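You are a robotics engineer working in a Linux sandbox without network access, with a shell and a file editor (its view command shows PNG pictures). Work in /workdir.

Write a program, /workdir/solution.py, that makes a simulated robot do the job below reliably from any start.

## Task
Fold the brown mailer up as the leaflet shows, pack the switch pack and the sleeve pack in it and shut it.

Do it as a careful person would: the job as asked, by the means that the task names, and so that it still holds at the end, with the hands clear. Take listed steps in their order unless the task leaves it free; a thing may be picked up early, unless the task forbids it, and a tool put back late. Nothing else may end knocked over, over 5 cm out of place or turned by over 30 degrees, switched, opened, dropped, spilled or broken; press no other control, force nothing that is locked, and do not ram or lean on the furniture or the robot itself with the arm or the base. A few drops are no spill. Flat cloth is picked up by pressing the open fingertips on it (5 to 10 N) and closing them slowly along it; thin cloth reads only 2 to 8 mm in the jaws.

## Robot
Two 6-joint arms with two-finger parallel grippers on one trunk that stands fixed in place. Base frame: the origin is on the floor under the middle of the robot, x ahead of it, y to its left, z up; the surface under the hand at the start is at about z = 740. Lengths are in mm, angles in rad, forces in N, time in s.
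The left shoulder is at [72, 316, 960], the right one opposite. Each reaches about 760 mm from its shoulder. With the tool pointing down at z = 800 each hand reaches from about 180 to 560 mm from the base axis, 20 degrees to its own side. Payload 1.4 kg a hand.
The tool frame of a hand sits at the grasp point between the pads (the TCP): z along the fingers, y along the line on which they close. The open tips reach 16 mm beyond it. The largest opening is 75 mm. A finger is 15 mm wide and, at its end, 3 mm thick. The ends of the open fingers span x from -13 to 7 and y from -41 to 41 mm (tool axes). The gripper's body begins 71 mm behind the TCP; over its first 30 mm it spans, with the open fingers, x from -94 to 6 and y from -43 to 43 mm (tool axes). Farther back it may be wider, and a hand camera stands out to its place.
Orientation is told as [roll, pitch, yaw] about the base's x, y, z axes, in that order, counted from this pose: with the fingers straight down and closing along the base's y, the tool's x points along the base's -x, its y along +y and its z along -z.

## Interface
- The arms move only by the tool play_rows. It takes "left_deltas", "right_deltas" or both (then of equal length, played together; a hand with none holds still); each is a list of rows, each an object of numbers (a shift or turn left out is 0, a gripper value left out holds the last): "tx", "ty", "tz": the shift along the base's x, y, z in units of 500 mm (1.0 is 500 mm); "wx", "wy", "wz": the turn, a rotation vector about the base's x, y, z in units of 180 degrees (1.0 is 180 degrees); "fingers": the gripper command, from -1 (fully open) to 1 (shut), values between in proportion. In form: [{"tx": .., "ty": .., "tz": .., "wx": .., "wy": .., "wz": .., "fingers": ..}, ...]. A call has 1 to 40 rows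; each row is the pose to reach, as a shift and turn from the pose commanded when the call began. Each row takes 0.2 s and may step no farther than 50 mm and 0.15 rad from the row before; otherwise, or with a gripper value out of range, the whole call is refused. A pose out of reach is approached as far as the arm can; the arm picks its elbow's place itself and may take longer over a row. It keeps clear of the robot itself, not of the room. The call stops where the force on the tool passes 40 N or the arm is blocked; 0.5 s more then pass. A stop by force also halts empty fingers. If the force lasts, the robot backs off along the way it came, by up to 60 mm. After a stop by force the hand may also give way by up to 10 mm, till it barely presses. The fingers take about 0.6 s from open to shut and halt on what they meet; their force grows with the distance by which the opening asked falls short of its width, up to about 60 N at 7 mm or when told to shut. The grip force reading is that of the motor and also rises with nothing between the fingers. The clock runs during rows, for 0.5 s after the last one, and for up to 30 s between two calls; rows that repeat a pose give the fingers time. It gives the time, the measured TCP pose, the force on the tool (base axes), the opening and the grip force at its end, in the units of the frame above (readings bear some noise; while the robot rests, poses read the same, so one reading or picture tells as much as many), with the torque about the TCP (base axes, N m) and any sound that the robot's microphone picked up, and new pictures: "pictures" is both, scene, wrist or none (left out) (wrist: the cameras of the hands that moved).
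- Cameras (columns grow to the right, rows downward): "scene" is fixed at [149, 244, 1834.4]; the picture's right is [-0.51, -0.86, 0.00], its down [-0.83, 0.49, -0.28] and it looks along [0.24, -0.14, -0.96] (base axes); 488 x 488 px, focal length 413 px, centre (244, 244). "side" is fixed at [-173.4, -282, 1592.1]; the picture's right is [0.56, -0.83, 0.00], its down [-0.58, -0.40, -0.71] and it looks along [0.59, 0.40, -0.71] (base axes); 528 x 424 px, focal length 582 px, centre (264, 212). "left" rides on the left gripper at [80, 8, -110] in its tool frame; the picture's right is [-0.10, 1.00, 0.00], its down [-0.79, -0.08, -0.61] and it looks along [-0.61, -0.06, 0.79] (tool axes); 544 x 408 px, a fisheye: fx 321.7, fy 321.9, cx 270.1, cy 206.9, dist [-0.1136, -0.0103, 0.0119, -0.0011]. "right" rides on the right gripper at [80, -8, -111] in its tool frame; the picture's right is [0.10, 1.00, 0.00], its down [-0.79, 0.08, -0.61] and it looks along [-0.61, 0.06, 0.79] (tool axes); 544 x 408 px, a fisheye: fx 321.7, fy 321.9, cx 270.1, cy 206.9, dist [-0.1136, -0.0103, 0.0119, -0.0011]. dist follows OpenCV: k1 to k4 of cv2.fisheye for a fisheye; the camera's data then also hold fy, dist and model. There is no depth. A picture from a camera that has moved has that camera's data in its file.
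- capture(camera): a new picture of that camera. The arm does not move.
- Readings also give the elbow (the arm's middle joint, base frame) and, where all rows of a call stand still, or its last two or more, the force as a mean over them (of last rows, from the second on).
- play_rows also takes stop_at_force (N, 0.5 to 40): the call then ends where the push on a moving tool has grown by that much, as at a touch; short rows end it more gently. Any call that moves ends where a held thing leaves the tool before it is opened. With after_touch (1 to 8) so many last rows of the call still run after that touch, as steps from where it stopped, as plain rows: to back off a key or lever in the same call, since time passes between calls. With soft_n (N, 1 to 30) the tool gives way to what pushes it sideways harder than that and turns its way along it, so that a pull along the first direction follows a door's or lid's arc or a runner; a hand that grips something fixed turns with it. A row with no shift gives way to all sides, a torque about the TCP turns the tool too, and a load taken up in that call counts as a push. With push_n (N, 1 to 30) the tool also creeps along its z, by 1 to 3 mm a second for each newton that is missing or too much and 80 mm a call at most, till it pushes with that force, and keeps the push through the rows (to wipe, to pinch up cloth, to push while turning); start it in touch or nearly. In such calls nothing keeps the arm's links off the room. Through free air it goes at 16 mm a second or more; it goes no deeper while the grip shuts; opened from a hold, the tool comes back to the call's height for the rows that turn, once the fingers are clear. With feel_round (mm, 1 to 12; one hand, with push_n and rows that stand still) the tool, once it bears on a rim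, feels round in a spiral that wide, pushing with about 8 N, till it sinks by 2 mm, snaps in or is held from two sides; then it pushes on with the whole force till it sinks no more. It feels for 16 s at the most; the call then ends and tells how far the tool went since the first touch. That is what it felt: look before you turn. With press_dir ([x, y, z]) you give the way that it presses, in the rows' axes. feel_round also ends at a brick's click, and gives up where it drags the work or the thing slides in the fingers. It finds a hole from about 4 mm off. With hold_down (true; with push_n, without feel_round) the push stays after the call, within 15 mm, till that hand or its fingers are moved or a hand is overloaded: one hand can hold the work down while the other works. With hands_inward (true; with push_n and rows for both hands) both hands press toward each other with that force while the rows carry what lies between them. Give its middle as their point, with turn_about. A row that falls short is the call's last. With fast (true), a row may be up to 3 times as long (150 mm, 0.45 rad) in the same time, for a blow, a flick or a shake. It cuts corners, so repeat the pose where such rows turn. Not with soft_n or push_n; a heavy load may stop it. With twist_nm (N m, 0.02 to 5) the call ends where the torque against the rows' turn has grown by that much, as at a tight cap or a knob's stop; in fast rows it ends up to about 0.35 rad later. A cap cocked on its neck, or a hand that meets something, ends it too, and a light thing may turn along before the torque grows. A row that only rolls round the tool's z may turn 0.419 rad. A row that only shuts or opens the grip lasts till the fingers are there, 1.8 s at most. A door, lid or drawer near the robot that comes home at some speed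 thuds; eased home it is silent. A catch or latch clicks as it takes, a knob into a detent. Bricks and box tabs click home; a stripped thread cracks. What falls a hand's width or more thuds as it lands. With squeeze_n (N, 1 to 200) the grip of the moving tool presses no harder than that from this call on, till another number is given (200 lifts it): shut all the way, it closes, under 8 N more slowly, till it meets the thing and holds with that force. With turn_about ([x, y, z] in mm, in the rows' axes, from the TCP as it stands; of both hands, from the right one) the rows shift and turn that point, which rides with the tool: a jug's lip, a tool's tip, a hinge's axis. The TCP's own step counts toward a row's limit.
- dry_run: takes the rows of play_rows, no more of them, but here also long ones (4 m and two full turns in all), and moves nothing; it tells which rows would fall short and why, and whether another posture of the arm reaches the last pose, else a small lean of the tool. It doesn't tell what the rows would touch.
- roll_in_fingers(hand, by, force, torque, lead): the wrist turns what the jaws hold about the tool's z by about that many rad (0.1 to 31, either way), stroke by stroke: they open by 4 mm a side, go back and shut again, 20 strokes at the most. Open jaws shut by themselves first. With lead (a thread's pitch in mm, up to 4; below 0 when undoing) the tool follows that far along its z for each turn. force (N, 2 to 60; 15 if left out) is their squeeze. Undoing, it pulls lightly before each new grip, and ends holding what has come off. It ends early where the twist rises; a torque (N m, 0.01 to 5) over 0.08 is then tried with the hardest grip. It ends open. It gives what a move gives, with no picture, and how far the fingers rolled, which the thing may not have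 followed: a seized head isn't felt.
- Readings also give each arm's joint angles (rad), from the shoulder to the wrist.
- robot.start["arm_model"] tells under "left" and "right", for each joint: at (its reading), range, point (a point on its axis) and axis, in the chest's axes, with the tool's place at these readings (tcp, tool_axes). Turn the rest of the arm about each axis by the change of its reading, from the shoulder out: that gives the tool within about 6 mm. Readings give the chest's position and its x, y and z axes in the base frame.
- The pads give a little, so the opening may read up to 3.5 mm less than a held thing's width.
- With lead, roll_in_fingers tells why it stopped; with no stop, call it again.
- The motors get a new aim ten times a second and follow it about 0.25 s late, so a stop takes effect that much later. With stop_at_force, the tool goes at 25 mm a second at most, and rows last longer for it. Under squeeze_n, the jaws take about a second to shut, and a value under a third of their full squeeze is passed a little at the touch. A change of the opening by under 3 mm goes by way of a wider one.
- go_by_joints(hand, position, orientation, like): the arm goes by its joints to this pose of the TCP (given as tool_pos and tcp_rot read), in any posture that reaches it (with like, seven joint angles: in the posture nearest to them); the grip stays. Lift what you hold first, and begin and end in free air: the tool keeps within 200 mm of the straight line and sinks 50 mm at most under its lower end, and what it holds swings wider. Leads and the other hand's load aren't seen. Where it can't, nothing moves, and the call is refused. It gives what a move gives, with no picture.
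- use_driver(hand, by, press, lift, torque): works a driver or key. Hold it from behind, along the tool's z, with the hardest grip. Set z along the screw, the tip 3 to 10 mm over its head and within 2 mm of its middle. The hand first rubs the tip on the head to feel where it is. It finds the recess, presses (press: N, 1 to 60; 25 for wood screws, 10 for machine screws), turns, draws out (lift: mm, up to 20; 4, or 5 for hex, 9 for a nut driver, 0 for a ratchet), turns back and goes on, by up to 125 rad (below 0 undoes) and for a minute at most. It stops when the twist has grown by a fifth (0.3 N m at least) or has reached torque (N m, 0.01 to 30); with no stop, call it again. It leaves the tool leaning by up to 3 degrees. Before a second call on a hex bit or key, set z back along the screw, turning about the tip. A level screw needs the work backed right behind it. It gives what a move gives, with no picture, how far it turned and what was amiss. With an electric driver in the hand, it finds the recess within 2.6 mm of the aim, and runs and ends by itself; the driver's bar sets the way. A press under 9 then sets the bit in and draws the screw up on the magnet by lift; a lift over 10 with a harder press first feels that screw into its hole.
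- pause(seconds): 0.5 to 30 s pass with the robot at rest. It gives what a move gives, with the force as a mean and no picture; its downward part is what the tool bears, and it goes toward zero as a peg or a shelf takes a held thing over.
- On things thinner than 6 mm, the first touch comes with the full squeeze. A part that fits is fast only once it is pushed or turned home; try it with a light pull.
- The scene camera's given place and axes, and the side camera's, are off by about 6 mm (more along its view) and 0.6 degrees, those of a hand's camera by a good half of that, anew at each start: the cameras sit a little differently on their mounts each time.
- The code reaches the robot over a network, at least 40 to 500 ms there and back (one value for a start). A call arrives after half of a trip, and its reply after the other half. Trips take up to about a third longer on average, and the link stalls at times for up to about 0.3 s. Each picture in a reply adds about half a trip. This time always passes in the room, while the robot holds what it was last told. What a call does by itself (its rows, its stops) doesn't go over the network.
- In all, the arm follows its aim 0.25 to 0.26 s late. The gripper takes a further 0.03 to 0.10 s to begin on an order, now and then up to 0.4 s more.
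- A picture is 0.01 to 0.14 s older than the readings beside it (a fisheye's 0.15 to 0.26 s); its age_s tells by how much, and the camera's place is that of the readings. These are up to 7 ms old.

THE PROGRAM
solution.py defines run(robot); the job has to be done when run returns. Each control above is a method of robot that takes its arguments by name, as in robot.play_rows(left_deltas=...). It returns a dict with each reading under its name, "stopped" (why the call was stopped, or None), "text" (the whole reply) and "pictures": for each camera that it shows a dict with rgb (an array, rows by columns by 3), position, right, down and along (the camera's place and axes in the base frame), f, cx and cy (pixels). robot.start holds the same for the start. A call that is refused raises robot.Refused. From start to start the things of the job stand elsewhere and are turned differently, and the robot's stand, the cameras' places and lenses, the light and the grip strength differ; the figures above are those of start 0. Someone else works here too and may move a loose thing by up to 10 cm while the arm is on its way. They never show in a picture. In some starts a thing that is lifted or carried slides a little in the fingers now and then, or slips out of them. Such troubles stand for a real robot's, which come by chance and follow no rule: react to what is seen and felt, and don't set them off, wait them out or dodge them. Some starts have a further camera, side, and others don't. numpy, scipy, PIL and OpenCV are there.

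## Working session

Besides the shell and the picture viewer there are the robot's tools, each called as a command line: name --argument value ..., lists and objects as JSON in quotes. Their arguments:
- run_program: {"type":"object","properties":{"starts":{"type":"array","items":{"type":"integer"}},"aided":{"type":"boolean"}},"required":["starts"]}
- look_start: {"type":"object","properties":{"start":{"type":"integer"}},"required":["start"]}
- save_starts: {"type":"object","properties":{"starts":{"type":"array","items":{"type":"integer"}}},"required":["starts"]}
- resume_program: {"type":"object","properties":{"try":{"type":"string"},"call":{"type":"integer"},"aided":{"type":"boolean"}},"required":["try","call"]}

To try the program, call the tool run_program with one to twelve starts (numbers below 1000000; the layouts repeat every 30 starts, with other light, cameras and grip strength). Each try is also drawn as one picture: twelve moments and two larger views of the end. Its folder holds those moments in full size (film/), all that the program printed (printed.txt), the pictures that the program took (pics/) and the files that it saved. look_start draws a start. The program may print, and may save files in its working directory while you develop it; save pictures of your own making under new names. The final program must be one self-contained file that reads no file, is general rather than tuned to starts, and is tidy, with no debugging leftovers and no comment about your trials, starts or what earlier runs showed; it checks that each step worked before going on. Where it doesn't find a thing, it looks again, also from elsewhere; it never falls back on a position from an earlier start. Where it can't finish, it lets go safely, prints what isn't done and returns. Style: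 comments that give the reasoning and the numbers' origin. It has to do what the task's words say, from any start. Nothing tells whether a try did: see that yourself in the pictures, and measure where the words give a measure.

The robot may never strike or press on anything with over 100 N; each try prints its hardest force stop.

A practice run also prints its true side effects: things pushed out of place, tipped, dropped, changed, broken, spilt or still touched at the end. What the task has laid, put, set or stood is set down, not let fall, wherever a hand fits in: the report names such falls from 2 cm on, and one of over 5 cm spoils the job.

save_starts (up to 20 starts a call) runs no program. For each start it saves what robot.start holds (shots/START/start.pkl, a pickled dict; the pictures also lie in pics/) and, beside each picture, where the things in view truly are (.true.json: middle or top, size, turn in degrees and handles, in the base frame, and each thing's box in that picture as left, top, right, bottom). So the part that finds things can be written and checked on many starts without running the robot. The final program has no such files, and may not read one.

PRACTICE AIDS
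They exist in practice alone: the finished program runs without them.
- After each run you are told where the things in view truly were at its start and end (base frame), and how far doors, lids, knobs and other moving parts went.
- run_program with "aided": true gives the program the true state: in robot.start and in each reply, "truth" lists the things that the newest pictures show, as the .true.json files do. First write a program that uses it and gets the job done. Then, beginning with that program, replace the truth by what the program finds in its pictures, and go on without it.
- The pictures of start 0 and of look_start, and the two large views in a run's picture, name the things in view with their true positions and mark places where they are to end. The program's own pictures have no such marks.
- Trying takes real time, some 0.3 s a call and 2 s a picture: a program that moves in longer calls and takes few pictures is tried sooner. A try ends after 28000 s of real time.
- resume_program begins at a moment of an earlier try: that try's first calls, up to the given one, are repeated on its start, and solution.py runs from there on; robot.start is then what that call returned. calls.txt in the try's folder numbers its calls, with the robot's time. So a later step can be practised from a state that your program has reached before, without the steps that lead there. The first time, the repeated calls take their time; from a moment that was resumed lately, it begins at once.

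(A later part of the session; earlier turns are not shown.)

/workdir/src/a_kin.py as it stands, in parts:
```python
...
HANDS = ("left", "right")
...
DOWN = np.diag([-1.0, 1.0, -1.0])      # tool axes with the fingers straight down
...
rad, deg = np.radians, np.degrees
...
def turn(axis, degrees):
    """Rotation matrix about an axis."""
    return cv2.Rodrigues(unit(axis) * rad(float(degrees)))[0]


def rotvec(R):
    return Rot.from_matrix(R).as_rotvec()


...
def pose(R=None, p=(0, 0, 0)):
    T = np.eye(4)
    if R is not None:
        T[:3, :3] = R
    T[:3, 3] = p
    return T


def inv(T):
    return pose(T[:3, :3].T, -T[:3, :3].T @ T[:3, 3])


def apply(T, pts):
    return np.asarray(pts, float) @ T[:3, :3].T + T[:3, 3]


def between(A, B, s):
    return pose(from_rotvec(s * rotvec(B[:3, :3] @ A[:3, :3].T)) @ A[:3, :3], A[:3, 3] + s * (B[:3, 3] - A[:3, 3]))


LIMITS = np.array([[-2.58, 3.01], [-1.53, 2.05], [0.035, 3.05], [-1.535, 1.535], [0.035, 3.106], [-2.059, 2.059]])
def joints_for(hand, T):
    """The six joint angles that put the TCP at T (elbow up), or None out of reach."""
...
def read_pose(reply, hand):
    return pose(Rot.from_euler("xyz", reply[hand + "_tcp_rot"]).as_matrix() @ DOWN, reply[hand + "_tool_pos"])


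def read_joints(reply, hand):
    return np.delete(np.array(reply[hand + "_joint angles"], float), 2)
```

```bash
cd /workdir; cat > dev/log.py <<'E'

import pickle, os
np.set_printoptions(precision=2, suppress=True, linewidth=200)
class Logged:
    def __init__(s, robot):
        s._r = robot; s.log = [("start", {}, robot.start)]; s.start = robot.start; s.Refused = robot.Refused
    def __getattr__(s, n):
        f = getattr(s._r, n)
        def g(**k):
            r = f(**k); s.log.append((n, k, r)); return r
        return g
    def note(s, **k): s.log.append(("note", k, {}))
    def save(s):
        pickle.dump(s.log, open("log.pkl", "wb"))
E
cat > dev/e1.py <<'E'

def rows_to(cmd, T, f=None, step=30, ang=0.12):
    n = int(max(1, np.ceil(np.linalg.norm(T[:3,3]-cmd[:3,3])/step), np.ceil(np.linalg.norm(rotvec(T[:3,:3]@cmd[:3,:3].T))/ang)))
    out=[]
    for i in range(1,n+1):
        P=between(cmd,T,i/n); d=(P[:3,3]-cmd[:3,3])/500; w=rotvec(P[:3,:3]@cmd[:3,:3].T)/np.pi
        r=dict(zip(("tx","ty","tz","wx","wy","wz"),map(float,np.r_[d,w])))
        if f is not None: r["fingers"]=f
        out.append(r)
    return out
def run(robot):
    robot=Logged(robot)
    print(os.getcwd())
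    try: main(robot)
    finally: robot.save()
def main(robot):
    cmd={h:read_pose(robot.start,h) for h in HANDS}
    def go(h,p,yaw=0,pitch=0,roll=0,f=None,pics="wrist",**k):
        T=pose(turn(Z,yaw)@turn(Y,pitch)@turn(X,roll)@DOWN,p)
        rows=rows_to(cmd[h],T,f); rows+=rows[-1:]
        t=time.time()
        r=robot.play_rows(**{h+"_deltas":rows},pictures=pics,**k); cmd[h]=T
        P=read_pose(r,h)
        print(h,p,yaw,pitch,roll,"err",P[:3,3]-p,deg(rotvec(P[:3,:3]@T[:3,:3].T)),"dq",deg(read_joints(r,h)-joints_for(h,T)),r[h+"_ft_force"],r["stopped"],round(time.time()-t,1))
        return r
    r=go("left",(450,250,900),-30,-25,pics="both")
    print(r["text"], list(r))
    go("left",(560,150,900),-10,-30,pics="both")
    go("left",(600,180,930),0,-20,pics="both")
    go("left",(600,60,930),-10,-20,pics="both")
    go("left",(400,250,850),0,0,f=1,pics="both")
    go("left",(400,200,780),0,0,pics="both")
    go("left",(400,200,780),-60,0,pics="both")
    go("left",(400,200,780),-90,-30,pics="both")
    go("left",(400,200,780),60,0,pics="both")
    go("left",(400,200,780),0,20,pics="both")
    go("left",(400,180,780),0,0,pics="both")
    for z in (770,765,762,759,756,753,750,745,740,735,780):
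        go("left",(400,180,z),0,0,pics="wrist" if z in (750,735) else "none")
    go("left",(300,450,950),0,0,pics="none")
    go("right",(400,100,880),45,0,f=1,pics="both")
    go("right",(400,100,780),45,0,pics="both")
    go("right",(400,100,780),90,-30,pics="both")
    r=go("right",(400,100,780),0,0,f=0,pics="both")
    print(r["text"])
    r=go("right",(400,100,720),0,0,pics="none",stop_at_force=6)
    print(r["text"])
    r=robot.play_rows(right_deltas=[{},{}]); print(r["text"])
    r=robot.play_rows(right_deltas=[{"tz":0.06}]); print(r["text"])
    print(robot.dry_run(right_deltas=[{"tx":0.6}]))
E
cat src/a_kin.py dev/log.py dev/e1.py > solution.py
```

```text
(no output)
```

run_program --starts '[0]' --aided true

```text
start 0: the program crashed; ended at 7 s after 3 calls; force stops 0; side effects: none; picture: runs/003_start0/film.png
truly, at the start (base frame, mm): brown mailer middle [401.0, 179.0, 742.0], turned -28.0 degrees; switch pack middle [436.0, -243.0, 749.0], turned 123.0 degrees; brown mailer inside top [403.0, 182.0, 743.0], turned -28.0 degrees; sleeve pack middle [453.0, 497.0, 748.0], turned -148.0 degrees; scrap tray middle [405.0, -490.0, 754.0], turned -90.0 degrees; rusty switch middle [310.0, -600.0, 744.0], turned -85.0 degrees; switch lead middle [455.0, -587.0, 742.0]; brown mailer left lid wing middle [389.0, 381.0, 742.0], turned to -0.0 degrees (shut 90.0, open 0.0); brown mailer left inner wall middle [232.0, 267.0, 742.0], turned to -0.0 degrees (shut 90.0, open 0.0); brown mailer left back ear middle [339.0, 308.0, 742.0], turned to -0.0 degrees (shut 90.0, open 0.0); bright switch middle [450.0, -625.0, 744.0], turned -96.0 degrees; brown mailer left wall top middle [261.0, 252.0, 742.0], turned to -0.0 degrees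 (shut 90.0, open 0.0); brown mailer left outer wall middle [291.0, 236.0, 742.0], turned to -0.0 degrees (shut 90.0, open 0.0); brown mailer lid middle [481.0, 332.0, 742.0], turned to 0.0 degrees (shut 90.0, open 0.0); brown mailer tuck flap middle [519.0, 404.0, 741.0], turned to 0.0 degrees (shut 90.0, open 0.0); brown mailer back wall middle [442.0, 256.0, 742.0], turned to -0.0 degrees (shut 90.0, open 0.0)
truly, at the end (base frame, mm): brown mailer middle [401.0, 179.0, 742.0], turned -28.0 degrees; switch pack middle [436.0, -243.0, 749.0], turned 123.0 degrees; brown mailer inside top [403.0, 182.0, 743.0], turned -28.0 degrees; sleeve pack middle [453.0, 497.0, 748.0], turned -148.0 degrees; brown mailer right back ear middle [543.0, 202.0, 742.0], turned to -0.0 degrees (shut 90.0, open 0.0); brown mailer right wall top middle [541.0, 106.0, 742.0], turned to -0.0 degrees (shut 90.0, open 0.0); brown mailer right outer wall middle [511.0, 121.0, 742.0], turned to -0.0 degrees (shut 90.0, open 0.0); brown mailer right inner wall middle [571.0, 90.0, 742.0], turned to -0.0 degrees (shut 90.0, open 0.0); brown mailer right lid wing middle [574.0, 284.0, 742.0], turned to -0.0 degrees (shut 90.0, open 0.0); brown mailer back wall middle [442.0, 256.0, 742.0], turned to -0.0 degrees (shut 90.0, open 0.0); brown mailer right front ear middle [463.0, 50.0, 742.0], turned to -0.0 degrees (shut 90.0, open 0.0); brown mailer lid middle [481.0, 332.0, 742.0], turned to 0.0 degrees (shut 90.0, open 0.0); leaflet middle [724.0, -7.0, 873.0], turned -105.0 degrees; scrap tray middle [405.0, -490.0, 754.0], turned -90.0 degrees; brown mailer front wall middle [361.0, 102.0, 742.0], turned to -0.0 degrees (shut 90.0, open 0.0); brown mailer tuck flap middle [519.0, 404.0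, 741.0], turned to 0.0 degrees (shut 90.0, open 0.0)
truly, parts that move: brown mailer left lid wing turns from 90 (shut) to 0 (open) degrees: -0 at the start, -0 to -0 on the way, -0 at the end; brown mailer left inner wall turns from 90 (shut) to 0 (open) degrees: -0 at the start, -0 to -0 on the way, -0 at the end; brown mailer left back ear turns from 90 (shut) to 0 (open) degrees: -0 at the start, -0 to -0 on the way, -0 at the end; brown mailer left wall top turns from 90 (shut) to 0 (open) degrees: -0 at the start, -0 to -0 on the way, -0 at the end; brown mailer left outer wall turns from 90 (shut) to 0 (open) degrees: -0 at the start, -0 to -0 on the way, -0 at the end; brown mailer lid turns from 90 (shut) to 0 (open) degrees: 0 at the start, 0 to 0 on the way, 0 at the end; brown mailer tuck flap turns from 90 (shut) to 0 (open) degrees: 0 at the start, 0 to 0 on the way, 0 at the end; brown mailer back wall turns from 90 (shut) to 0 (open) degrees: -0 at the start, -0 to -0 on the way, -0 at the end
/workdir/runs/003_start0
left (450, 250, 900) -30 -25 0 err [-0.3  0.6  3.9] [ 0.29 -0.01  0.1 ] dq [ 0.03 -0.4  -0.39  0.65  0.38  0.07] [-3.6, -0.1, -1.1] None 2.8
t: 3.4
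left_tool_pos: [449.7, 250.6, 903.9]
left_tcp_rot: [0.005, -0.434, -0.524]
left_ft_force: [-3.6, -0.1, -1.1]
left_ft_torque: [0.03, -0.04, -0.03]
left_opening: 74.9
left_finger_force: 0.0
left_joint angles: [0.096, 0.284, 0.0, 1.817, 0.637, 1.401, -0.391]
left_elbow: [156.1, 289.3, 1214.6]
right_tool_pos: [307.2, -380.8, 951.0]
right_tcp_rot: [-0.007, 0.009, -0.007]
right_ft_force: [0.1, -0.6, 0.3]
right_ft_torque: [-0.02, -0.02, -0.04]
right_opening: 75.0
right_finger_force: 0.2
right_joint angles: [-0.267, 0.127, 0.0, 1.806, 1.215, 1.58, -0.26]
right_elbow: [112.3, -313.2, 1223.4]
left joints allow a turn about the tool's z of: [1.571, -2.443]
chest position: [0.1, 0.1, 960.0]
chest axes: [[1.0, 0.0, 0.0], [0.0, 1.0, 0.0], [0.0, 0.0, 1.0]] ['stopped', 'text', 't', 'left_tool_pos', 'left_tcp_rot', 'left_ft_force', 'left_ft_torque', 'left_opening', 'left_finger_force', 'left_joint angles', 'left_elbow', 'right_tool_pos', 'right_tcp_rot', 'right_ft_force', 'right_ft_torque', 'right_opening', 'right_finger_force', 'right_joint angles', 'right_elbow', "left joints allow a turn about the tool's z of", 'chest position', 'chest axes', 'truth', 'pictures']
left (560, 150, 900) -10 -30 0 err [0.9 0.7 6.2] [-0.31 -0.61 -0.31] dq [-0.14 -0.74  0.04 -0.07 -0.27 -0.34] [-3.6, 1.6, -0.4] None 1.9
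Traceback (most recent call last):
  File "solution.py", line 122, in run
    try: main(robot)
         ~~~~^^^^^^^
  File "solution.py", line 137, in main
    go("left",(600,180,930),0,-20,pics="both")
    ~~^^^^^^^^^^^^^^^^^^^^^^^^^^^^^^^^^^^^^^^^
  File "solution.py", line 132, in go
    print(h,p,yaw,pitch,roll,"err",P[:3,3]-p,deg(rotvec(P[:3,:3]@T[:3,:3].T)),"dq",deg(read_joints(r,h)-joints_for(h,T)),r[h+"_ft_force"],r["stopped"],round(time.time()-t,1))
                                                                                       ~~~~~~~~~~~~~~~~^~~~~~~~~~~~~~~~
TypeError: unsupported operand type(s) for -: 'float' and 'NoneType'
```

```bash
cd /workdir; sed -i 's/go("left",(600,180,930),0,-20/go("left",(600,180,960),-15,-35/; s/go("left",(600,60,930),-10,-20/go("left",(600,60,960),-20,-40/' dev/e1.py; sed -i 's/print(r\["text"\], list(r))/pass/' dev/e1.py; cat src/a_kin.py dev/log.py dev/e1.py > solution.py
```

```text
(no output)
```

run_program --starts '[0]' --aided true

```text
start 0: the program crashed; ended at 48 s after 24 calls; force stops 0; side effects: none; picture: runs/004_start0/film.png
truly, at the start (base frame, mm): brown mailer middle [401.0, 179.0, 742.0], turned -28.0 degrees; switch pack middle [436.0, -243.0, 749.0], turned 123.0 degrees; brown mailer inside top [403.0, 182.0, 743.0], turned -28.0 degrees; sleeve pack middle [453.0, 497.0, 748.0], turned -148.0 degrees; scrap tray middle [405.0, -490.0, 754.0], turned -90.0 degrees; rusty switch middle [310.0, -600.0, 744.0], turned -85.0 degrees; switch lead middle [455.0, -587.0, 742.0]; brown mailer left lid wing middle [389.0, 381.0, 742.0], turned to -0.0 degrees (shut 90.0, open 0.0); brown mailer left inner wall middle [232.0, 267.0, 742.0], turned to -0.0 degrees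 (shut 90.0, open 0.0); brown mailer left back ear middle [339.0, 308.0, 742.0], turned to -0.0 degrees (shut 90.0, open 0.0); bright switch middle [450.0, -625.0, 744.0], turned -96.0 degrees; brown mailer left wall top middle [261.0, 252.0, 742.0], turned to -0.0 degrees (shut 90.0, open 0.0); brown mailer left outer wall middle [291.0, 236.0, 742.0], turned to -0.0 degrees (shut 90.0, open 0.0); brown mailer lid middle [481.0, 332.0, 742.0], turned to 0.0 degrees (shut 90.0, open 0.0); brown mailer tuck flap middle [519.0, 404.0, 741.0], turned to 0.0 degrees (shut 90.0, open 0.0); brown mailer back wall middle [442.0, 256.0, 742.0], turned to -0.0 degrees (shut 90.0, open 0.0)
truly, at the end (base frame, mm): brown mailer middle [401.0, 179.0, 742.0], turned -28.0 degrees; switch pack middle [436.0, -243.0, 749.0], turned 123.0 degrees; brown mailer inside top [403.0, 182.0, 743.0], turned -28.0 degrees; sleeve pack middle [453.0, 497.0, 748.0], turned -148.0 degrees; brown mailer front wall middle [361.0, 102.0, 742.0], turned to 0.0 degrees (shut 90.0, open 0.0); brown mailer right front ear middle [463.0, 50.0, 742.0], turned to 0.0 degrees (shut 90.0, open 0.0); brown mailer right outer wall middle [511.0, 121.0, 742.0], turned to 0.0 degrees (shut 90.0, open 0.0); brown mailer right wall top middle [541.0, 106.0, 742.0], turned to -0.0 degrees (shut 90.0, open 0.0); brown mailer left lid wing middle [389.0, 381.0, 742.0], turned to -0.0 degrees (shut 90.0, open 0.0); brown mailer left front ear middle [259.0, 156.0, 742.0], turned to 0.0 degrees (shut 90.0, open 0.0); brown mailer right inner wall middle [570.0, 90.0, 742.0], turned to -0.0 degrees (shut 90.0, open 0.0); brown mailer left back ear middle [339.0, 308.0, 742.0], turned to 0.0 degrees (shut 90.0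, open 0.0); brown mailer left outer wall middle [291.0, 236.0, 742.0], turned to 0.0 degrees (shut 90.0, open 0.0); brown mailer right back ear middle [542.0, 202.0, 742.0], turned to 0.0 degrees (shut 90.0, open 0.0); brown mailer back wall middle [441.0, 256.0, 742.0], turned to -0.0 degrees (shut 90.0, open 0.0); brown mailer left inner wall middle [232.0, 268.0, 742.0], turned to -0.0 degrees (shut 90.0, open 0.0)
truly, parts that move: brown mailer left lid wing turns from 90 (shut) to 0 (open) degrees: -0 at the start, -0 to -0 on the way, -0 at the end; brown mailer left inner wall turns from 90 (shut) to 0 (open) degrees: -0 at the start, -0 to -0 on the way, -0 at the end; brown mailer left back ear turns from 90 (shut) to 0 (open) degrees: -0 at the start, -0 to -0 on the way, 0 at the end; brown mailer left wall top turns from 90 (shut) to 0 (open) degrees: -0 at the start, -0 to -0 on the way, -0 at the end; brown mailer left outer wall turns from 90 (shut) to 0 (open) degrees: -0 at the start, -0 to -0 on the way, 0 at the end; brown mailer lid turns from 90 (shut) to 0 (open) degrees: 0 at the start, 0 to 0 on the way, -0 at the end; brown mailer tuck flap turns from 90 (shut) to 0 (open) degrees: 0 at the start, 0 to 0 on the way, 0 at the end; brown mailer back wall turns from 90 (shut) to 0 (open) degrees: -0 at the start, -0 to -0 on the way, -0 at the end

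left (400, 180, 770) 0 0 0 err [ 0.  -0.2  2.1] [-0.52 -0.23 -0.4 ] dq [-0.17 -0.5   0.27 -0.21 -0.39 -0.45] [2.9, -0.5, 0.8] None 0.7
left (400, 180, 765) 0 0 0 err [ 1.3 -0.2  5.3] [-0.63 -0.51 -0.4 ] dq [-0.17 -0.91  0.18  0.18 -0.39 -0.57] [-1.4, 0.3, 1.7] None 0.6
left (400, 180, 762) 0 0 0 err [ 2.2 -0.8  5.7] [-0.63 -0.69 -0.4 ] dq [-0.17 -1.01  0.12 -0.06 -0.39 -0.45] [-0.6, 0.7, 1.8] None 0.7
left (400, 180, 759) 0 0 0 err [ 2.5 -0.8  6.3] [-0.63 -0.69 -0.4 ] dq [-0.17 -1.12  0.02  0.15 -0.39 -0.45] [0.1, 0.4, 0.7] None 0.7
left (400, 180, 756) 0 0 0 err [ 2.7 -0.6  6.2] [-0.63 -0.69 -0.4 ] dq [-0.17 -1.   -0.08  0.13 -0.39 -0.57] [-0.6, -0.1, 1.2] None 0.7
left (400, 180, 753) 0 0 0 err [ 2.6 -0.8  6.6] [-0.63 -0.63 -0.4 ] dq [-0.17 -1.   -0.17  0.34 -0.39 -0.57] [-0.6, 0.3, 0.6] None 0.7
left (400, 180, 750) 0 0 0 err [ 2.9 -1.   8.3] [-0.63 -0.63 -0.4 ] dq [-0.05 -1.24 -0.26  0.66 -0.39 -0.45] [-1.2, 1.5, 2.9] None 1.4
left (400, 180, 745) 0 0 0 err [ 3.  -1.1 12.8] [-0.63 -0.63 -0.4 ] dq [-0.05 -1.81 -0.26  1.35 -0.39 -0.45] [0.0, -0.1, 5.3] None 1.0
left (400, 180, 740) 0 0 0 err [ 2.6 -1.2 17.4] [-0.63 -0.63 -0.4 ] dq [-0.05 -2.51 -0.36  2.03 -0.39 -0.45] [-1.2, 0.7, 7.5] None 1.0
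left (400, 180, 735) 0 0 0 err [ 2.6 -1.1 22. ] [-0.63 -0.63 -0.4 ] dq [-0.05 -3.11 -0.44  2.82 -0.39 -0.45] [-2.4, 1.3, 10.9] None 1.7
left (400, 180, 780) 0 0 0 err [-5.6  1.9 -6.9] [ 0.    1.38 -0.29] dq [-0.17  0.97  0.46  0.02 -0.39 -0.57] [1.9, 0.5, -3.1] None 1.0
left (300, 450, 950) 0 0 0 err [-2.1 -1.7 -4.8] [-0.17  0.69  0.06] dq [ 0.17  0.24  0.94 -0.47  0.18  0.23] [0.3, -0.9, -0.8] None 1.6
Traceback (most recent call last):
  File "solution.py", line 122, in run
    try: main(robot)
         ~~~~^^^^^^^
  File "solution.py", line 149, in main
    go("right",(400,100,880),45,0,f=1,pics="both")
    ~~^^^^^^^^^^^^^^^^^^^^^^^^^^^^^^^^^^^^^^^^^^^^
  File "solution.py", line 132, in go
    print(h,p,yaw,pitch,roll,"err",P[:3,3]-p,deg(rotvec(P[:3,:3]@T[:3,:3].T)),"dq",deg(read_joints(r,h)-joints_for(h,T)),r[h+"_ft_force"],r["stopped"],round(time.time()-t,1))
                                                                                       ~~~~~~~~~~~~~~~~^~~~~~~~~~~~~~~~
TypeError: unsupported operand type(s) for -: 'float' and 'NoneType'
```

```bash
cd /workdir; ls runs/004_start0 runs/004_start0/pics | head -80 | tr '\n' ' '; head -12 runs/004_start0/printed.txt; head -5 runs/004_start0/calls.txt; cat > dev/mont.py <<'E'
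import sys
from PIL import Image, ImageDraw
# usage: mont.py out cols scale files...
out,cols,sc=sys.argv[1],int(sys.argv[2]),float(sys.argv[3]); fs=sys.argv[4:]
ims=[Image.open(f).convert('RGB') for f in fs]; ims=[i.resize((int(i.width*sc),int(i.height*sc)),Image.BICUBIC) for i in ims]
w=max(i.width for i in ims); h=max(i.height for i in ims)
W=Image.new('RGB',(cols*w,-(-len(ims)//cols)*h))
for k,(i,f) in enumerate(zip(ims,fs)):
    ImageDraw.Draw(i).text((4,4),f.split('/')[-1],fill=(255,255,0)); W.paste(i,((k%cols)*w,(k//cols)*h))
W.save(out)
E
cd runs/004_start0/pics; python3 /workdir/dev/mont.py /workdir/dev/a.png 2 1.5 003_left.png 004_left.png 005_left.png 006_left.png
```

```text
runs/004_start0: calls.txt film film.png log.pkl pics printed.txt solution.py  runs/004_start0/pics: 000_left.json 000_left.png 000_right.json 000_right.png 000_scene.json 000_scene.png 000_side.json 000_side.png 001_left.json 001_left.png 001_scene.json 001_scene.png 002_left.json 002_left.png 002_scene.json 002_scene.png 003_left.json 003_left.png 003_scene.json 003_scene.png 004_left.json 004_left.png 004_scene.json 004_scene.png 005_left.json 005_left.png 005_scene.json 005_scene.png 006_left.json 006_left.png 006_scene.json 006_scene.png 007_left.json 007_left.png 007_scene.json 007_scene.png 008_left.json 008_left.png 008_scene.json 008_scene.png 009_left.json 009_left.png 009_scene.json 009_scene.png 010_left.json 010_left.png 010_scene.json 010_scene.png 011_left.json 011_left.png 011_scene.json 011_scene.png 019_left.json 019_left.png 022_left.json 022_left.png 026_right.json 026_right.png 026_scene.json 026_scene.png /workdir/runs/004_start0
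left (450, 250, 900) -30 -25 0 err [-3.2  1.2  3.5] [0.7  0.28 0.19] dq [ 0.15 -0.69  0.01  1.05  0.72  0.07] [-3.1, 0.1, -0.7] None 2.9
left (560, 150, 900) -10 -30 0 err [0.6 0.9 6. ] [-0.21 -0.63 -0.37] dq [-0.14 -0.86  0.33 -0.19 -0.27 -0.46] [-3.4, 1.6, -0.3] None 2.2
left (600, 180, 960) -15 -35 0 err [ 0.6 -0.5  4.6] [-0.06 -0.94  0.24] dq [ 0.09 -0.78  0.72 -0.76  0.28  0.15] [-3.9, 0.6, -1.0] None 2.1
left (600, 60, 960) -20 -40 0 err [0.  1.4 5.9] [ 0.03 -0.55 -0.44] dq [-0.11 -0.63  0.12  0.05 -0.09 -0.54] [-8.7, 4.4, -2.4] None 2.3
left (400, 250, 850) 0 0 0 err [ 3.8 -1.7 -1.3] [ 0.4   0.11 -0.11] dq [ 0.37  1.09 -1.34  0.34  0.41  0.26] [3.1, -0.6, -1.1] None 2.8
left (400, 200, 780) 0 0 0 err [ 5.2 -1.3  6.8] [ 0.11 -0.8   0.  ] dq [ 0.13 -0.44 -1.17  0.89  0.3   0.13] [0.1, 0.2, 1.5] None 1.8
left (400, 200, 780) -60 0 0 err [-1.4  2.5 -5.2] [0.35 1.   0.42] dq [-0.26  1.22 -0.57  0.46  0.01  0.1 ] [2.4, 0.3, -0.6] None 3.1
left (400, 200, 780) -90 -30 0 err [-0.1  0.1 -1.2] [0.38 0.15 0.13] dq [ 0.1   0.3  -0.2  -0.03  0.37  0.25] [3.0, -0.3, -0.3] None 3.2
left (400, 200, 780) 60 0 0 err [-0.5 -2.6  2.6] [-0.26 -0.45 -0.58] dq [ 0.32 -0.5   0.21 -0.15 -0.22 -0.32] [-5.0, 0.4, 0.8] None 3.5
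left (400, 200, 780) 0 20 0 err [1.4 0.7 2.4] [-0.1  -0.81  0.55] dq [-0.25 -0.86  0.68 -0.66 -0.04  0.27] [-4.4, 0.6, -0.2] None 2.6
left (400, 180, 780) 0 0 0 err [-2.5  0.6 -4.2] [-0.23  0.8  -0.4 ] dq [-0.17  0.68  0.12 -0.09 -0.39 -0.57] [3.5, -0.4, -1.1] None 2.0
1 3.4 s play_rows
2 5.4 s play_rows
3 7.0 s play_rows
4 8.8 s play_rows
5 11.8 s play_rows
```

View /workdir/dev/a.png

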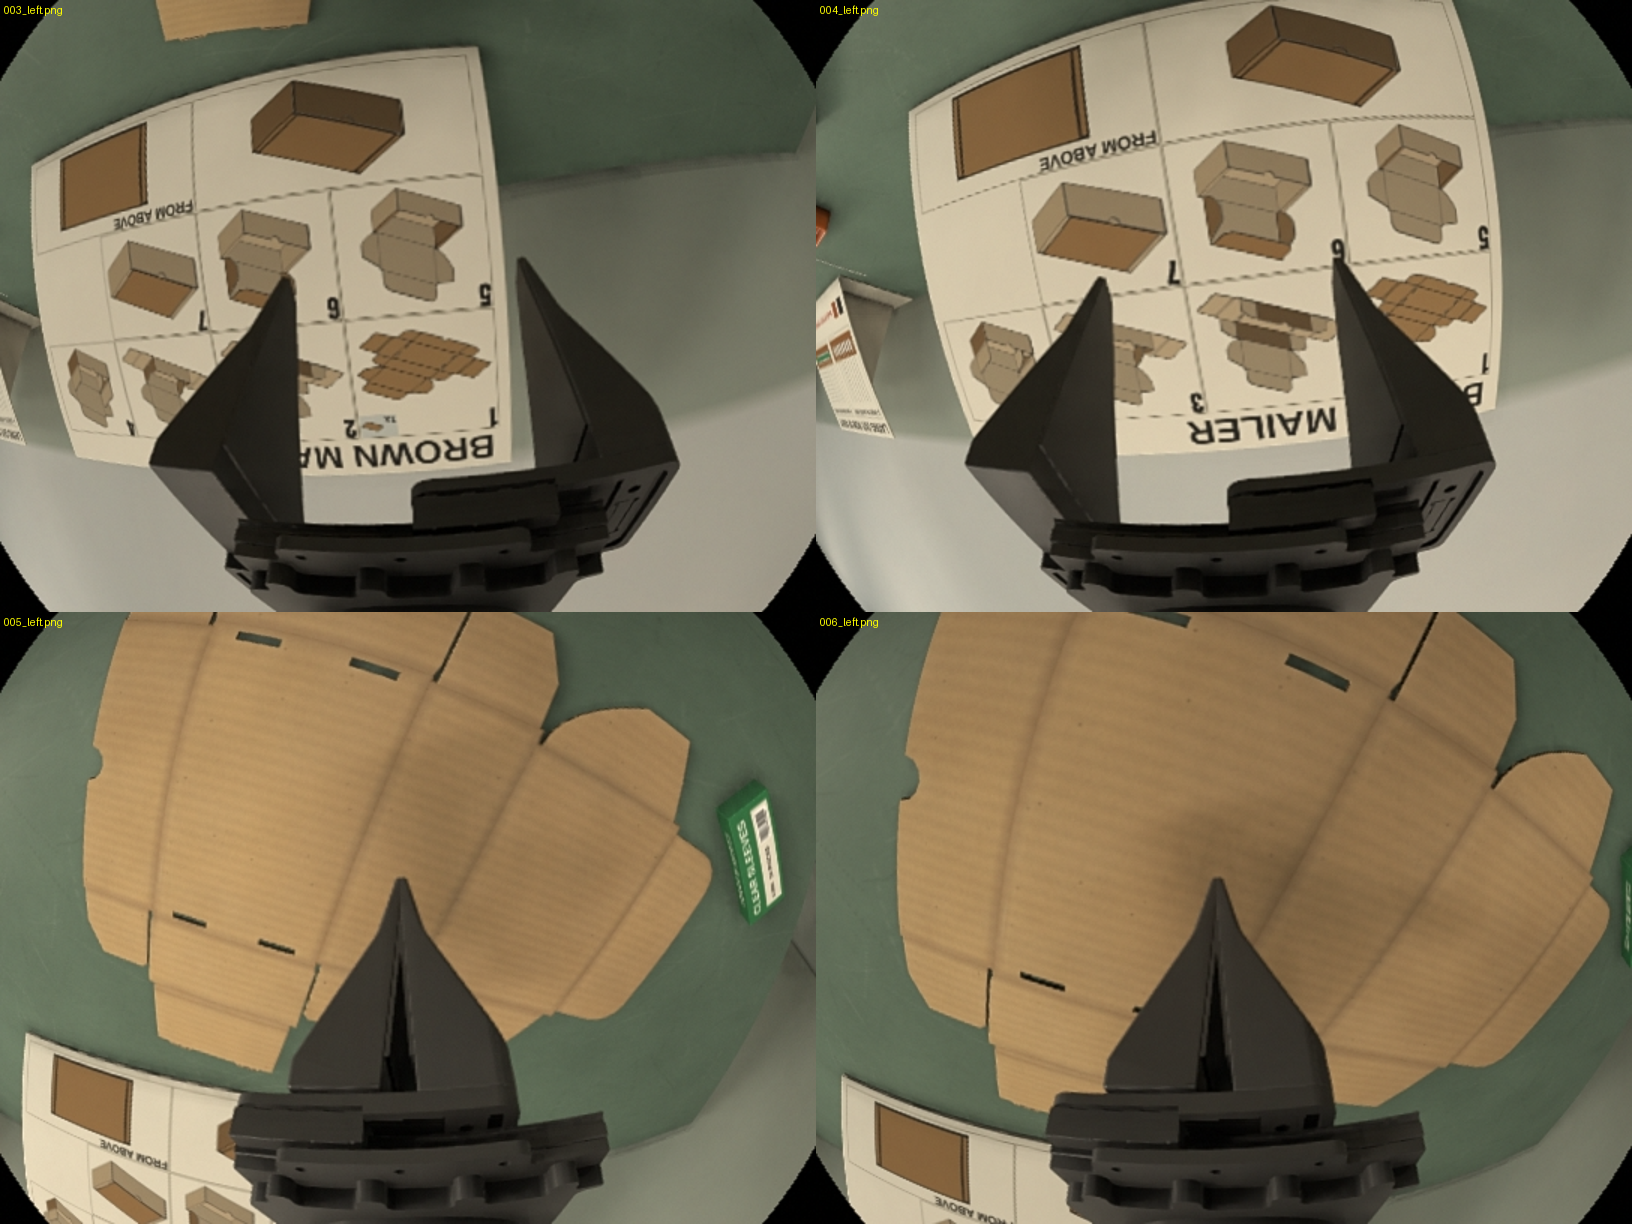

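```bash
cd /workdir; cat > dev/base.py <<'E'

def rows_to(cmd, T, f=None, step=30, ang=0.12, start=None):
    A = cmd if start is None else start
    n = int(max(1, np.ceil(np.linalg.norm(T[:3,3]-A[:3,3])/step), np.ceil(np.linalg.norm(rotvec(T[:3,:3]@A[:3,:3].T))/ang)))
    out=[]
    for i in range(1,n+1):
        P=between(A,T,i/n); d=(P[:3,3]-cmd[:3,3])/500; w=rotvec(P[:3,:3]@cmd[:3,:3].T)/np.pi
        r=dict(zip(("tx","ty","tz","wx","wy","wz"),map(float,np.r_[d,w])))
        if f is not None: r["fingers"]=f
        out.append(r)
    return out
def ypr(p,yaw=0,pitch=0,spin=0): return pose(turn(Z,yaw)@turn(Y,pitch)@turn(Z,spin)@DOWN,p)
def angles(r):
    return " ".join("%s=%.0f"%("".join(w[0] for w in t["name"].split()[2:]),t["now"]) for t in r.get("truth",[]) if "now" in t and abs(t["now"])>=1)+" "+" ".join("M%s y%.0f t%.0f"%(t["centre"],t["yaw"],t["tilt"]) for t in r.get("truth",[]) if t["name"]=="brown mailer")
def run(robot):
    robot=Logged(robot)
    cmd={h:read_pose(robot.start,h) for h in HANDS}
    def go(h,T,f=None,pics="none",step=30,**k):
        q=joints_for(h,T)
        if q is None or (q<LIMITS[:,0]).any() or (q>LIMITS[:,1]).any(): print("UNREACH",h,T[:3,3],q)
        rows=rows_to(cmd[h],T,f,step); rows+=rows[-1:]
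        r=robot.play_rows(**{h+"_deltas":rows},pictures=pics,**k); cmd[h]=T
        P=read_pose(r,h)
        print(len(robot.log)-1,h[0],T[:3,3],"err",P[:3,3]-T[:3,3],r[h+"_ft_force"],r["stopped"] or "",angles(r) if pics!="none" else "")
        return r
    try: main(robot,go)
    finally: robot.save()
E
cat > dev/e2.py <<'E'
def main(robot,go):
    go("right",ypr((400,-150,880),80,-80),f=1)
    go("left",ypr((330,130,960),-90,0),f=-1)
    robot.capture(camera="left")
    go("left",ypr((330,90,1000),-50,10),f=-1)
    go("right",ypr((345,110,870),80,-90),f=1)
    for sp in (0,90,-90):
        go("right",ypr((335,110,870),80,-90,sp),f=1)
        robot.capture(camera="left"); robot.capture(camera="side")
    go("right",ypr((335,110,870),80,-90,0),f=-1)
    robot.capture(camera="left")
    go("right",ypr((335,110,870),80,-90,45),f=-1)
    robot.capture(camera="left")
    go("right",ypr((400,-100,800),40,-20,0),f=1)
    r=go("right",ypr((400,-100,700),40,-20,0),f=1,stop_at_force=5,step=10)
    print(r["text"])
    r=robot.play_rows(right_deltas=[{},{}]); print(r["right_tool_pos"],r["right_ft_force"])
    r=robot.play_rows(right_deltas=[{"tz":0.06},{"tz":0.12}]); print(r["right_tool_pos"],r["right_ft_force"])
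    print({k:v for k,v in robot.dry_run(right_deltas=[{"tx":0.8}]).items() if k!="truth"})
E
cat > dev/mk.sh <<'E'
#!/bin/bash
cd /workdir; cat src/a_kin.py dev/log.py dev/base.py "$@" > solution.py
E
chmod +x dev/mk.sh; dev/mk.sh dev/e2.py
```

```text
(no output)
```

run_program --starts '[2]' --aided true

```text
start 2: the program ran to its end; ended at 38 s after 23 calls; force stops 0; side effects: none; picture: runs/005_start2/film.png
truly, at the start (base frame, mm): brown mailer middle [422.0, 13.0, 741.0], turned -83.0 degrees; switch pack middle [360.0, -340.0, 749.0], turned -102.0 degrees; brown mailer inside top [426.0, 14.0, 743.0], turned -83.0 degrees; sleeve pack middle [382.0, 327.0, 748.0], turned -140.0 degrees; brown mailer left wall top middle [402.0, 170.0, 741.0], turned to 0.0 degrees (shut 90.0, open 0.0); brown mailer left inner wall middle [398.0, 203.0, 741.0], turned to 0.0 degrees (shut 90.0, open 0.0); brown mailer left front ear middle [323.0, 117.0, 741.0], turned to -0.0 degrees (shut 90.0, open 0.0); brown mailer left outer wall middle [407.0, 136.0, 741.0], turned to -0.0 degrees (shut 90.0, open 0.0); brown mailer left back ear middle [493.0, 138.0, 741.0], turned to 0.0 degrees (shut 90.0, open 0.0); brown mailer front wall middle [336.0, 3.0, 741.0], turned to 0.0 degrees (shut 90.0, open 0.0); brown mailer right front ear middle [351.0, -111.0, 741.0], turned to -0.0 degrees (shut 90.0, open 0.0); brown mailer back wall middle [509.0, 24.0, 741.0], turned to -0.0 degrees (shut 90.0, open 0.0); brown mailer left lid wing middle [581.0, 139.0, 741.0], turned to 0.0 degrees (shut 90.0, open 0.0); brown mailer right outer wall middle [438.0, -110.0, 741.0], turned to -0.0 degrees (shut 90.0, open 0.0); brown mailer right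 wall top middle [442.0, -143.0, 741.0], turned to 0.0 degrees (shut 90.0, open 0.0); brown mailer right inner wall middle [446.0, -176.0, 741.0], turned to 0.0 degrees (shut 90.0, open 0.0)
truly, at the end (base frame, mm): brown mailer middle [422.0, 13.0, 742.0], turned -83.0 degrees; switch pack middle [360.0, -340.0, 749.0], turned -102.0 degrees; brown mailer inside top [426.0, 14.0, 743.0], turned -83.0 degrees; sleeve pack middle [382.0, 327.0, 748.0], turned -140.0 degrees; brown mailer right outer wall middle [438.0, -110.0, 741.0], turned to -0.0 degrees (shut 90.0, open 0.0); brown mailer right front ear middle [351.0, -111.0, 742.0], turned to 0.0 degrees (shut 90.0, open 0.0); brown mailer right wall top middle [442.0, -143.0, 741.0], turned to 0.0 degrees (shut 90.0, open 0.0); brown mailer right inner wall middle [446.0, -176.0, 742.0], turned to -0.0 degrees (shut 90.0, open 0.0); brown mailer front wall middle [336.0, 3.0, 742.0], turned to 0.0 degrees (shut 90.0, open 0.0); brown mailer right back ear middle [521.0, -90.0, 742.0], turned to 0.0 degrees (shut 90.0, open 0.0); brown mailer back wall middle [509.0, 24.0, 742.0], turned to -0.0 degrees (shut 90.0, open 0.0); brown mailer right lid wing middle [607.0, -69.0, 741.0], turned to 0.0 degrees (shut 90.0, open 0.0); brown mailer left front ear middle [323.0, 117.0, 742.0], turned to -0.0 degrees (shut 90.0, open 0.0); brown mailer lid middle [593.0, 35.0, 741.0], turned to 0.0 degrees (shut 90.0, open 0.0); brown mailer left outer wall middle [407.0, 136.0, 742.0], turned to -0.0 degrees (shut 90.0, open 0.0); brown mailer left wall top middle [402.0, 170.0, 741.0], turned to 0.0 degrees (shut 90.0, open 0.0)
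truly, parts that move: brown mailer left wall top turns from 90 (shut) to 0 (open) degrees: 0 at the start, 0 to 0 on the way, 0 at the end; brown mailer left inner wall turns from 90 (shut) to 0 (open) degrees: 0 at the start, 0 to 0 on the way, 0 at the end; brown mailer left front ear turns from 90 (shut) to 0 (open) degrees: -0 at the start, -0 to -0 on the way, -0 at the end; brown mailer left outer wall turns from 90 (shut) to 0 (open) degrees: -0 at the start, -0 to -0 on the way, -0 at the end; brown mailer left back ear turns from 90 (shut) to 0 (open) degrees: 0 at the start, 0 to 0 on the way, -0 at the end; brown mailer front wall turns from 90 (shut) to 0 (open) degrees: 0 at the start, 0 to 0 on the way, 0 at the end; brown mailer right front ear turns from 90 (shut) to 0 (open) degrees: -0 at the start, -0 to -0 on the way, 0 at the end; brown mailer back wall turns from 90 (shut) to 0 (open) degrees: -0 at the start, -0 to -0 on the way, -0 at the end
0. -150.  880.] err [-1.2  0.8 -0.2] [-2.4, 0.6, 1.2]  
2 l [330. 130. 960.] err [ 1.2 -0.1 -2.3] [3.6, -3.2, 0.6]  
UNREACH left [ 330.   90. 1000.] [ 0.7   0.65  0.92  1.74  1.6  -0.17]
4 l [ 330.   90. 1000.] err [ -1.2  17.5 -15.2] [-3.8, 3.8, -2.7]  
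5 r [345. 110. 870.] err [-1.  -2.2  2.3] [-0.9, -0.4, 1.7]  
6 r [335. 110. 870.] err [ 1.5 -1.1  0.7] [0.6, 0.5, 0.1]  
UNREACH right [335. 110. 870.] [ 0.9   0.91  2.38 -1.72  1.07 -1.57]
9 r [335. 110. 870.] err [1.3 1.  1.8] [1.8, -0.3, -0.6]  
UNREACH right [335. 110. 870.] [ 0.69  0.95  2.17 -1.55  0.86  1.57]
12 r [335. 110. 870.] err [1.9 2.2 6.2] [-0.6, -0.3, 3.5]  
15 r [335. 110. 870.] err [ 3.3  0.4 -3.5] [1.7, 0.9, -2.3]  
UNREACH right [335. 110. 870.] [ 0.86  0.78  2.4  -1.6   1.04 -0.79]
17 r [335. 110. 870.] err [5.  1.7 3. ] [-0.1, 0.0, 2.0]  
19 r [ 400. -100.  800.] err [1.7 4.3 5.7] [-2.5, -1.7, 0.8]  
20 r [ 400. -100.  700.] err [ 4.6  6.5 61.4] [-0.3, 0.0, 0.4] stopped in row 6 (right hand): the force on the tool changed by as much as was asked; the commanded pose now lies on the row's line, as far along as the tool got 
t: 35.1
left_tool_pos: [329.7, 106.7, 985.2]
left_tcp_rot: [-0.016, 0.096, -1.141]
left_ft_force: [0.1, 1.0, 0.3]
left_ft_torque: [-0.02, -0.01, -0.02]
left_opening: 75.1
left_finger_force: 0.1
left_joint angles: [0.693, 0.48, 0.0, 1.229, 1.527, 1.597, -0.447]
left_elbow: [168.3, 208.2, 1196.5]
right_tool_pos: [404.6, -93.5, 761.4]
right_tcp_rot: [0.065, -0.347, 0.503]
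right_ft_force: [-0.3, 0.0, 0.4]
right_ft_torque: [0.0, 0.0, -0.01]
right_opening: 0.0
right_finger_force: 41.9
right_joint angles: [0.513, 0.632, 0.0, 1.925, 0.237, 1.51, 0.01]
right_elbow: [211.6, -214.1, 1170.5]
right joints allow a turn about the tool's z of: [2.094, -2.094]
chest position: [-0.1, 0.1, 959.9]
chest axes: [[1.0, 0.0, 0.0], [0.0, 1.0, 0.0], [0.0, 0.0, 1.0]]
stopped in row 6 (right hand): the force on the tool changed by as much as was asked; the commanded pose now lies on the row's line, as far along as the tool got
[404.6, -93.5, 761.4] [-1.6, 0.2, 1.6]
[401.8, -95.7, 815.2] [0.8, -0.4, -2.2]
{'stopped': None, 'text': "right hand would fall short: row 1 (row 1: the arm can't take that pose from this posture; short by 220.0 mm and 0.0 rad; no clear posture reaches the last pose from here)", 'right hand would fall short': "row 1 (row 1: the arm can't take that pose from this posture; short by 220.0 mm and 0.0 rad; no clear posture reaches the last pose from here)", 'pictures': {}}
```

```bash
cd /workdir/runs/005_start2/pics; ls *.png | tr '\n' ' '; python3 /workdir/dev/mont.py /workdir/dev/a.png 3 1.2 $(ls *_left.png | tail -n +3 | head -5) $(ls *_side.png | sed -n 2p)
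```

```text
000_left.png 000_right.png 000_scene.png 000_side.png 004_left.png 009_left.png 010_side.png 012_left.png 013_side.png 016_left.png 017_side.png 019_left.png 022_left.png 
```

View /workdir/dev/a.png

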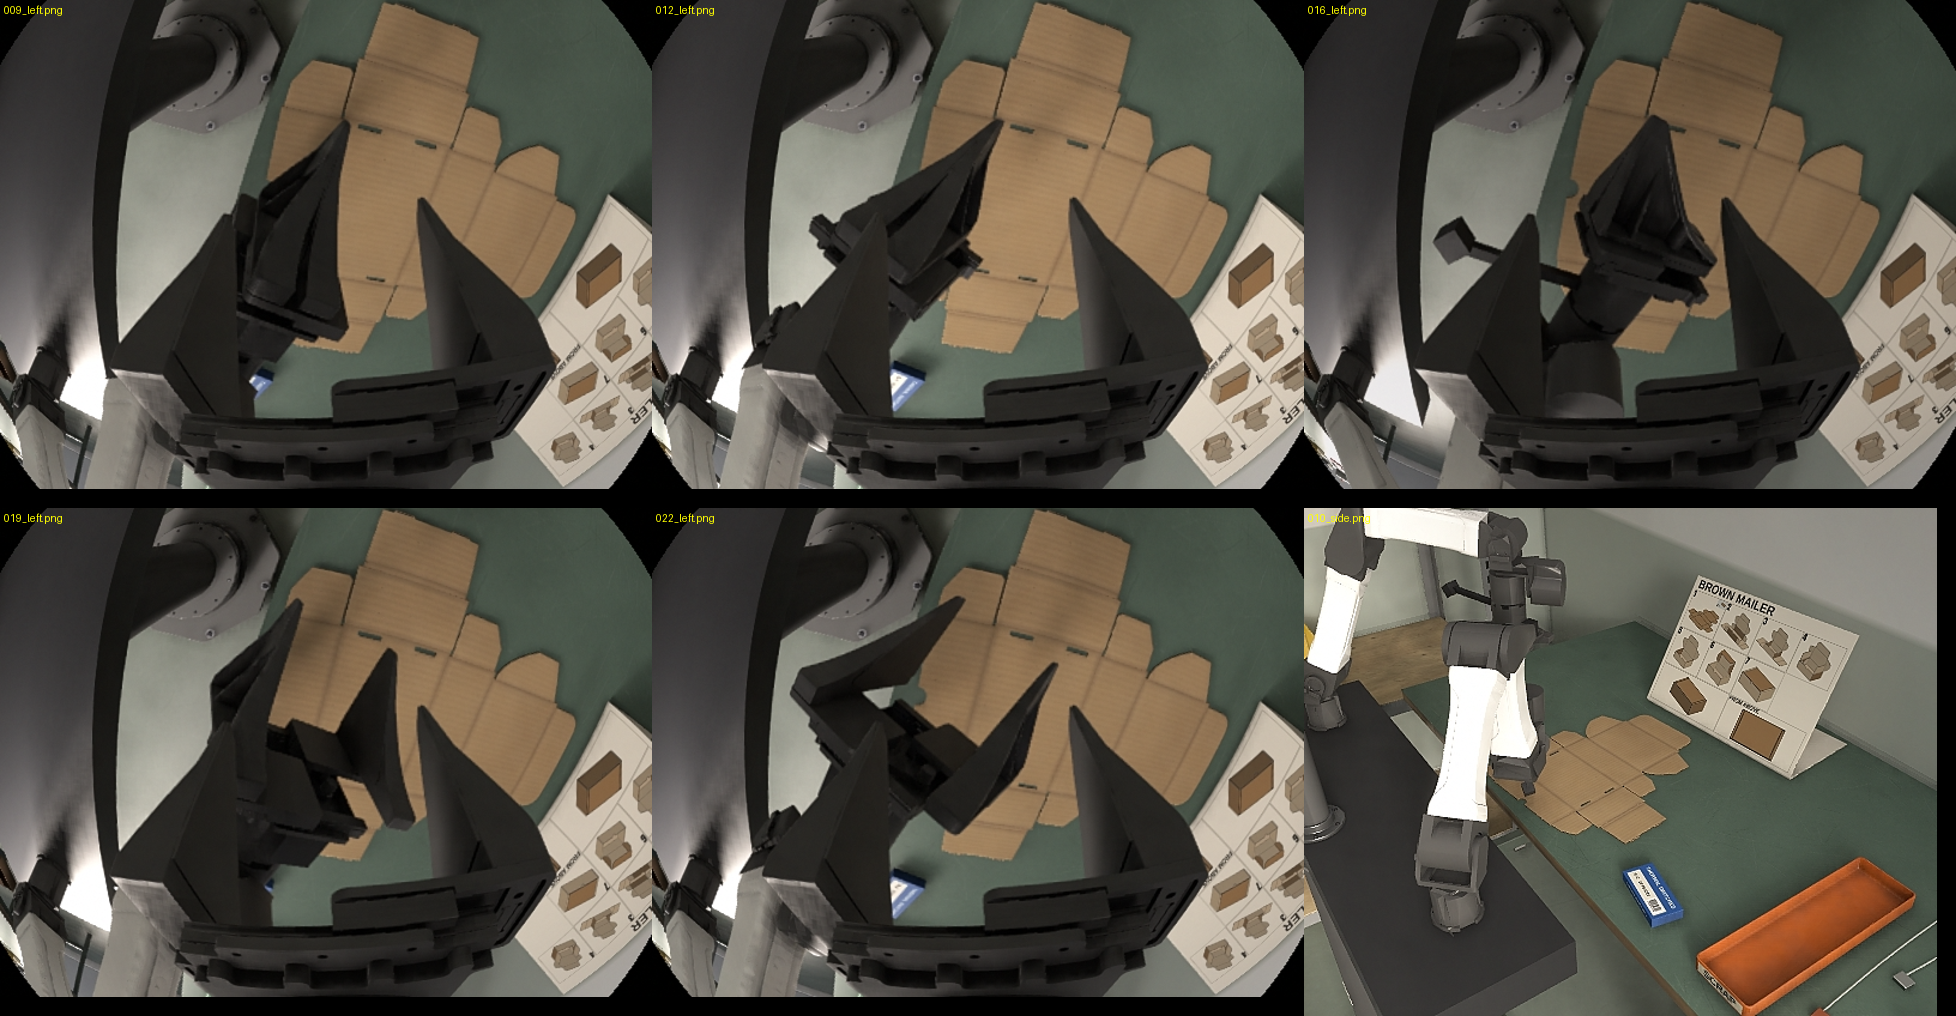

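```bash
cd /workdir; cat > dev/cam0.py <<'E'

class View:
    def __init__(self, pic):
        self.rgb = np.ascontiguousarray(pic["rgb"]).astype(np.uint8)
        u, _, vt = np.linalg.svd(np.array([pic["right"], pic["down"], pic["along"]], float).T)
        self.T = pose(u @ vt, pic["position"])
        self.f = np.array([pic["f"], pic.get("fy", pic["f"])], float)
        self.c = np.array([pic["cx"], pic["cy"]], float)
        self.dist = np.array(pic["dist"], float) if pic.get("model") == "fisheye" else None
    def pixels(self, P):
        if self.dist is None:
            return P[..., :2] / np.maximum(P[..., 2:], 1e-3) * self.f + self.c
        r = np.maximum(np.hypot(P[..., 0], P[..., 1]), 1e-9)
        t = np.arctan2(r, P[..., 2]); t2=t*t; k=self.dist
        return P[..., :2] * (t * (1 + t2*(k[0]+t2*(k[1]+t2*(k[2]+t2*k[3])))) / r)[..., None] * self.f + self.c
    def project(self, pts, T=None):
        return self.pixels(apply(inv(self.T if T is None else T), pts))
    def rect(self, F, xs, ys, T=None):
        gx,gy=np.meshgrid(xs,ys); P=apply(F,np.stack([gx,gy,0*gx],-1)); uv=self.project(P,T).astype(np.float32)
        return cv2.remap(self.rgb,uv[...,0],uv[...,1],cv2.INTER_CUBIC)
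def grid(im,xs,ys,step=10):
    im=im.copy(); ov=im.copy()
    for v in range(-1000,1000,step):
        if min(xs)<=v<=max(xs):
            i=int(np.argmin(abs(xs-v))); cv2.line(ov,(i,0),(i,9999),(0,255,255) if v%50==0 else (255,255,255),1)
            if v%20==0: cv2.putText(im,str(v),(i,10),0,0.35,(255,0,0)); cv2.putText(ov,str(v),(i,10),0,0.35,(255,0,0))
        if min(ys)<=v<=max(ys):
            i=int(np.argmin(abs(ys-v))); cv2.line(ov,(0,i),(9999,i),(0,255,255) if v%50==0 else (255,255,255),1)
            if v%20==0: cv2.putText(im,str(v),(0,i),0,0.35,(255,0,0)); cv2.putText(ov,str(v),(0,i),0,0.35,(255,0,0))
    return cv2.addWeighted(im,.75,ov,.25,0)
E
cat > dev/t2.py <<'E'
exec(open('/workdir/src/a_kin.py').read()); exec(open('/workdir/dev/cam0.py').read())
import pickle
L=pickle.load(open('runs/005_start2/log.pkl','rb'))
out=[]
for i,(n,k,r) in enumerate(L):
    if n=='play_rows': last=r
    if n=='capture' and k['camera']=='left' and i in (7,13,16):
        if i==7: print([k for k in r])
        v=View(r['pictures']['left']); T=read_pose(last,'right'); v.rgb=(255*(v.rgb/255)**.5).astype(np.uint8)
        xs=np.arange(-110,110,.33); ys=np.arange(40,-180,-.33)
        F=T@pose(np.array([X,Z,-Y]).T if i==13 else np.array([Y,Z,X]).T)
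        out.append(grid(v.rect(F,xs,ys),xs,ys))
L=pickle.load(open('runs/004_start0/log.pkl','rb'))
o2=[]
for i in (4,5,22):
    r=L[i][2]; v=View(r['pictures']['left']); T=read_pose(r,'left');v.rgb=(255*(v.rgb/255)**.5).astype(np.uint8)
    print(inv(T)@v.T)
    o2.append(grid(v.rect(T@pose(np.array([Y,Z,X]).T,(4,0,0)),xs,ys[:400]),xs,ys[:400]))
cv2.imwrite('dev/a.png',np.vstack([np.hstack(out),np.hstack(o2)])[...,::-1])
E
python3 dev/t2.py
```

```text
['stopped', 'text', 'taken', 'truth', 'pictures']
[[-9.58482227e-02 -7.85817806e-01 -6.10985675e-01  7.95403035e+01]
 [ 9.95395597e-01 -7.61925245e-02 -5.81575934e-02  7.23592319e+00]
 [-8.51268517e-04 -6.13746752e-01  7.89502501e-01 -1.10269450e+02]
 [ 0.00000000e+00  0.00000000e+00  0.00000000e+00  1.00000000e+00]]
[[-9.58888046e-02 -7.85853477e-01 -6.10933425e-01  7.99338810e+01]
 [ 9.95391469e-01 -7.50392327e-02 -5.97070886e-02  7.01421057e+00]
 [ 1.07704780e-03 -6.13843160e-01  7.89427270e-01 -1.10493961e+02]
 [ 0.00000000e+00  0.00000000e+00  0.00000000e+00  1.00000000e+00]]Traceback (most recent call last):
  File "/workdir/dev/t2.py", line 16, in <module>
    r=L[i][2]; v=View(r['pictures']['left']); T=read_pose(r,'left');v.rgb=(255*(v.rgb/255)**.5).astype(np.uint8)
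                      ~~~~~~~~~~~~~^^^^^^^^
KeyError: 'left'
```

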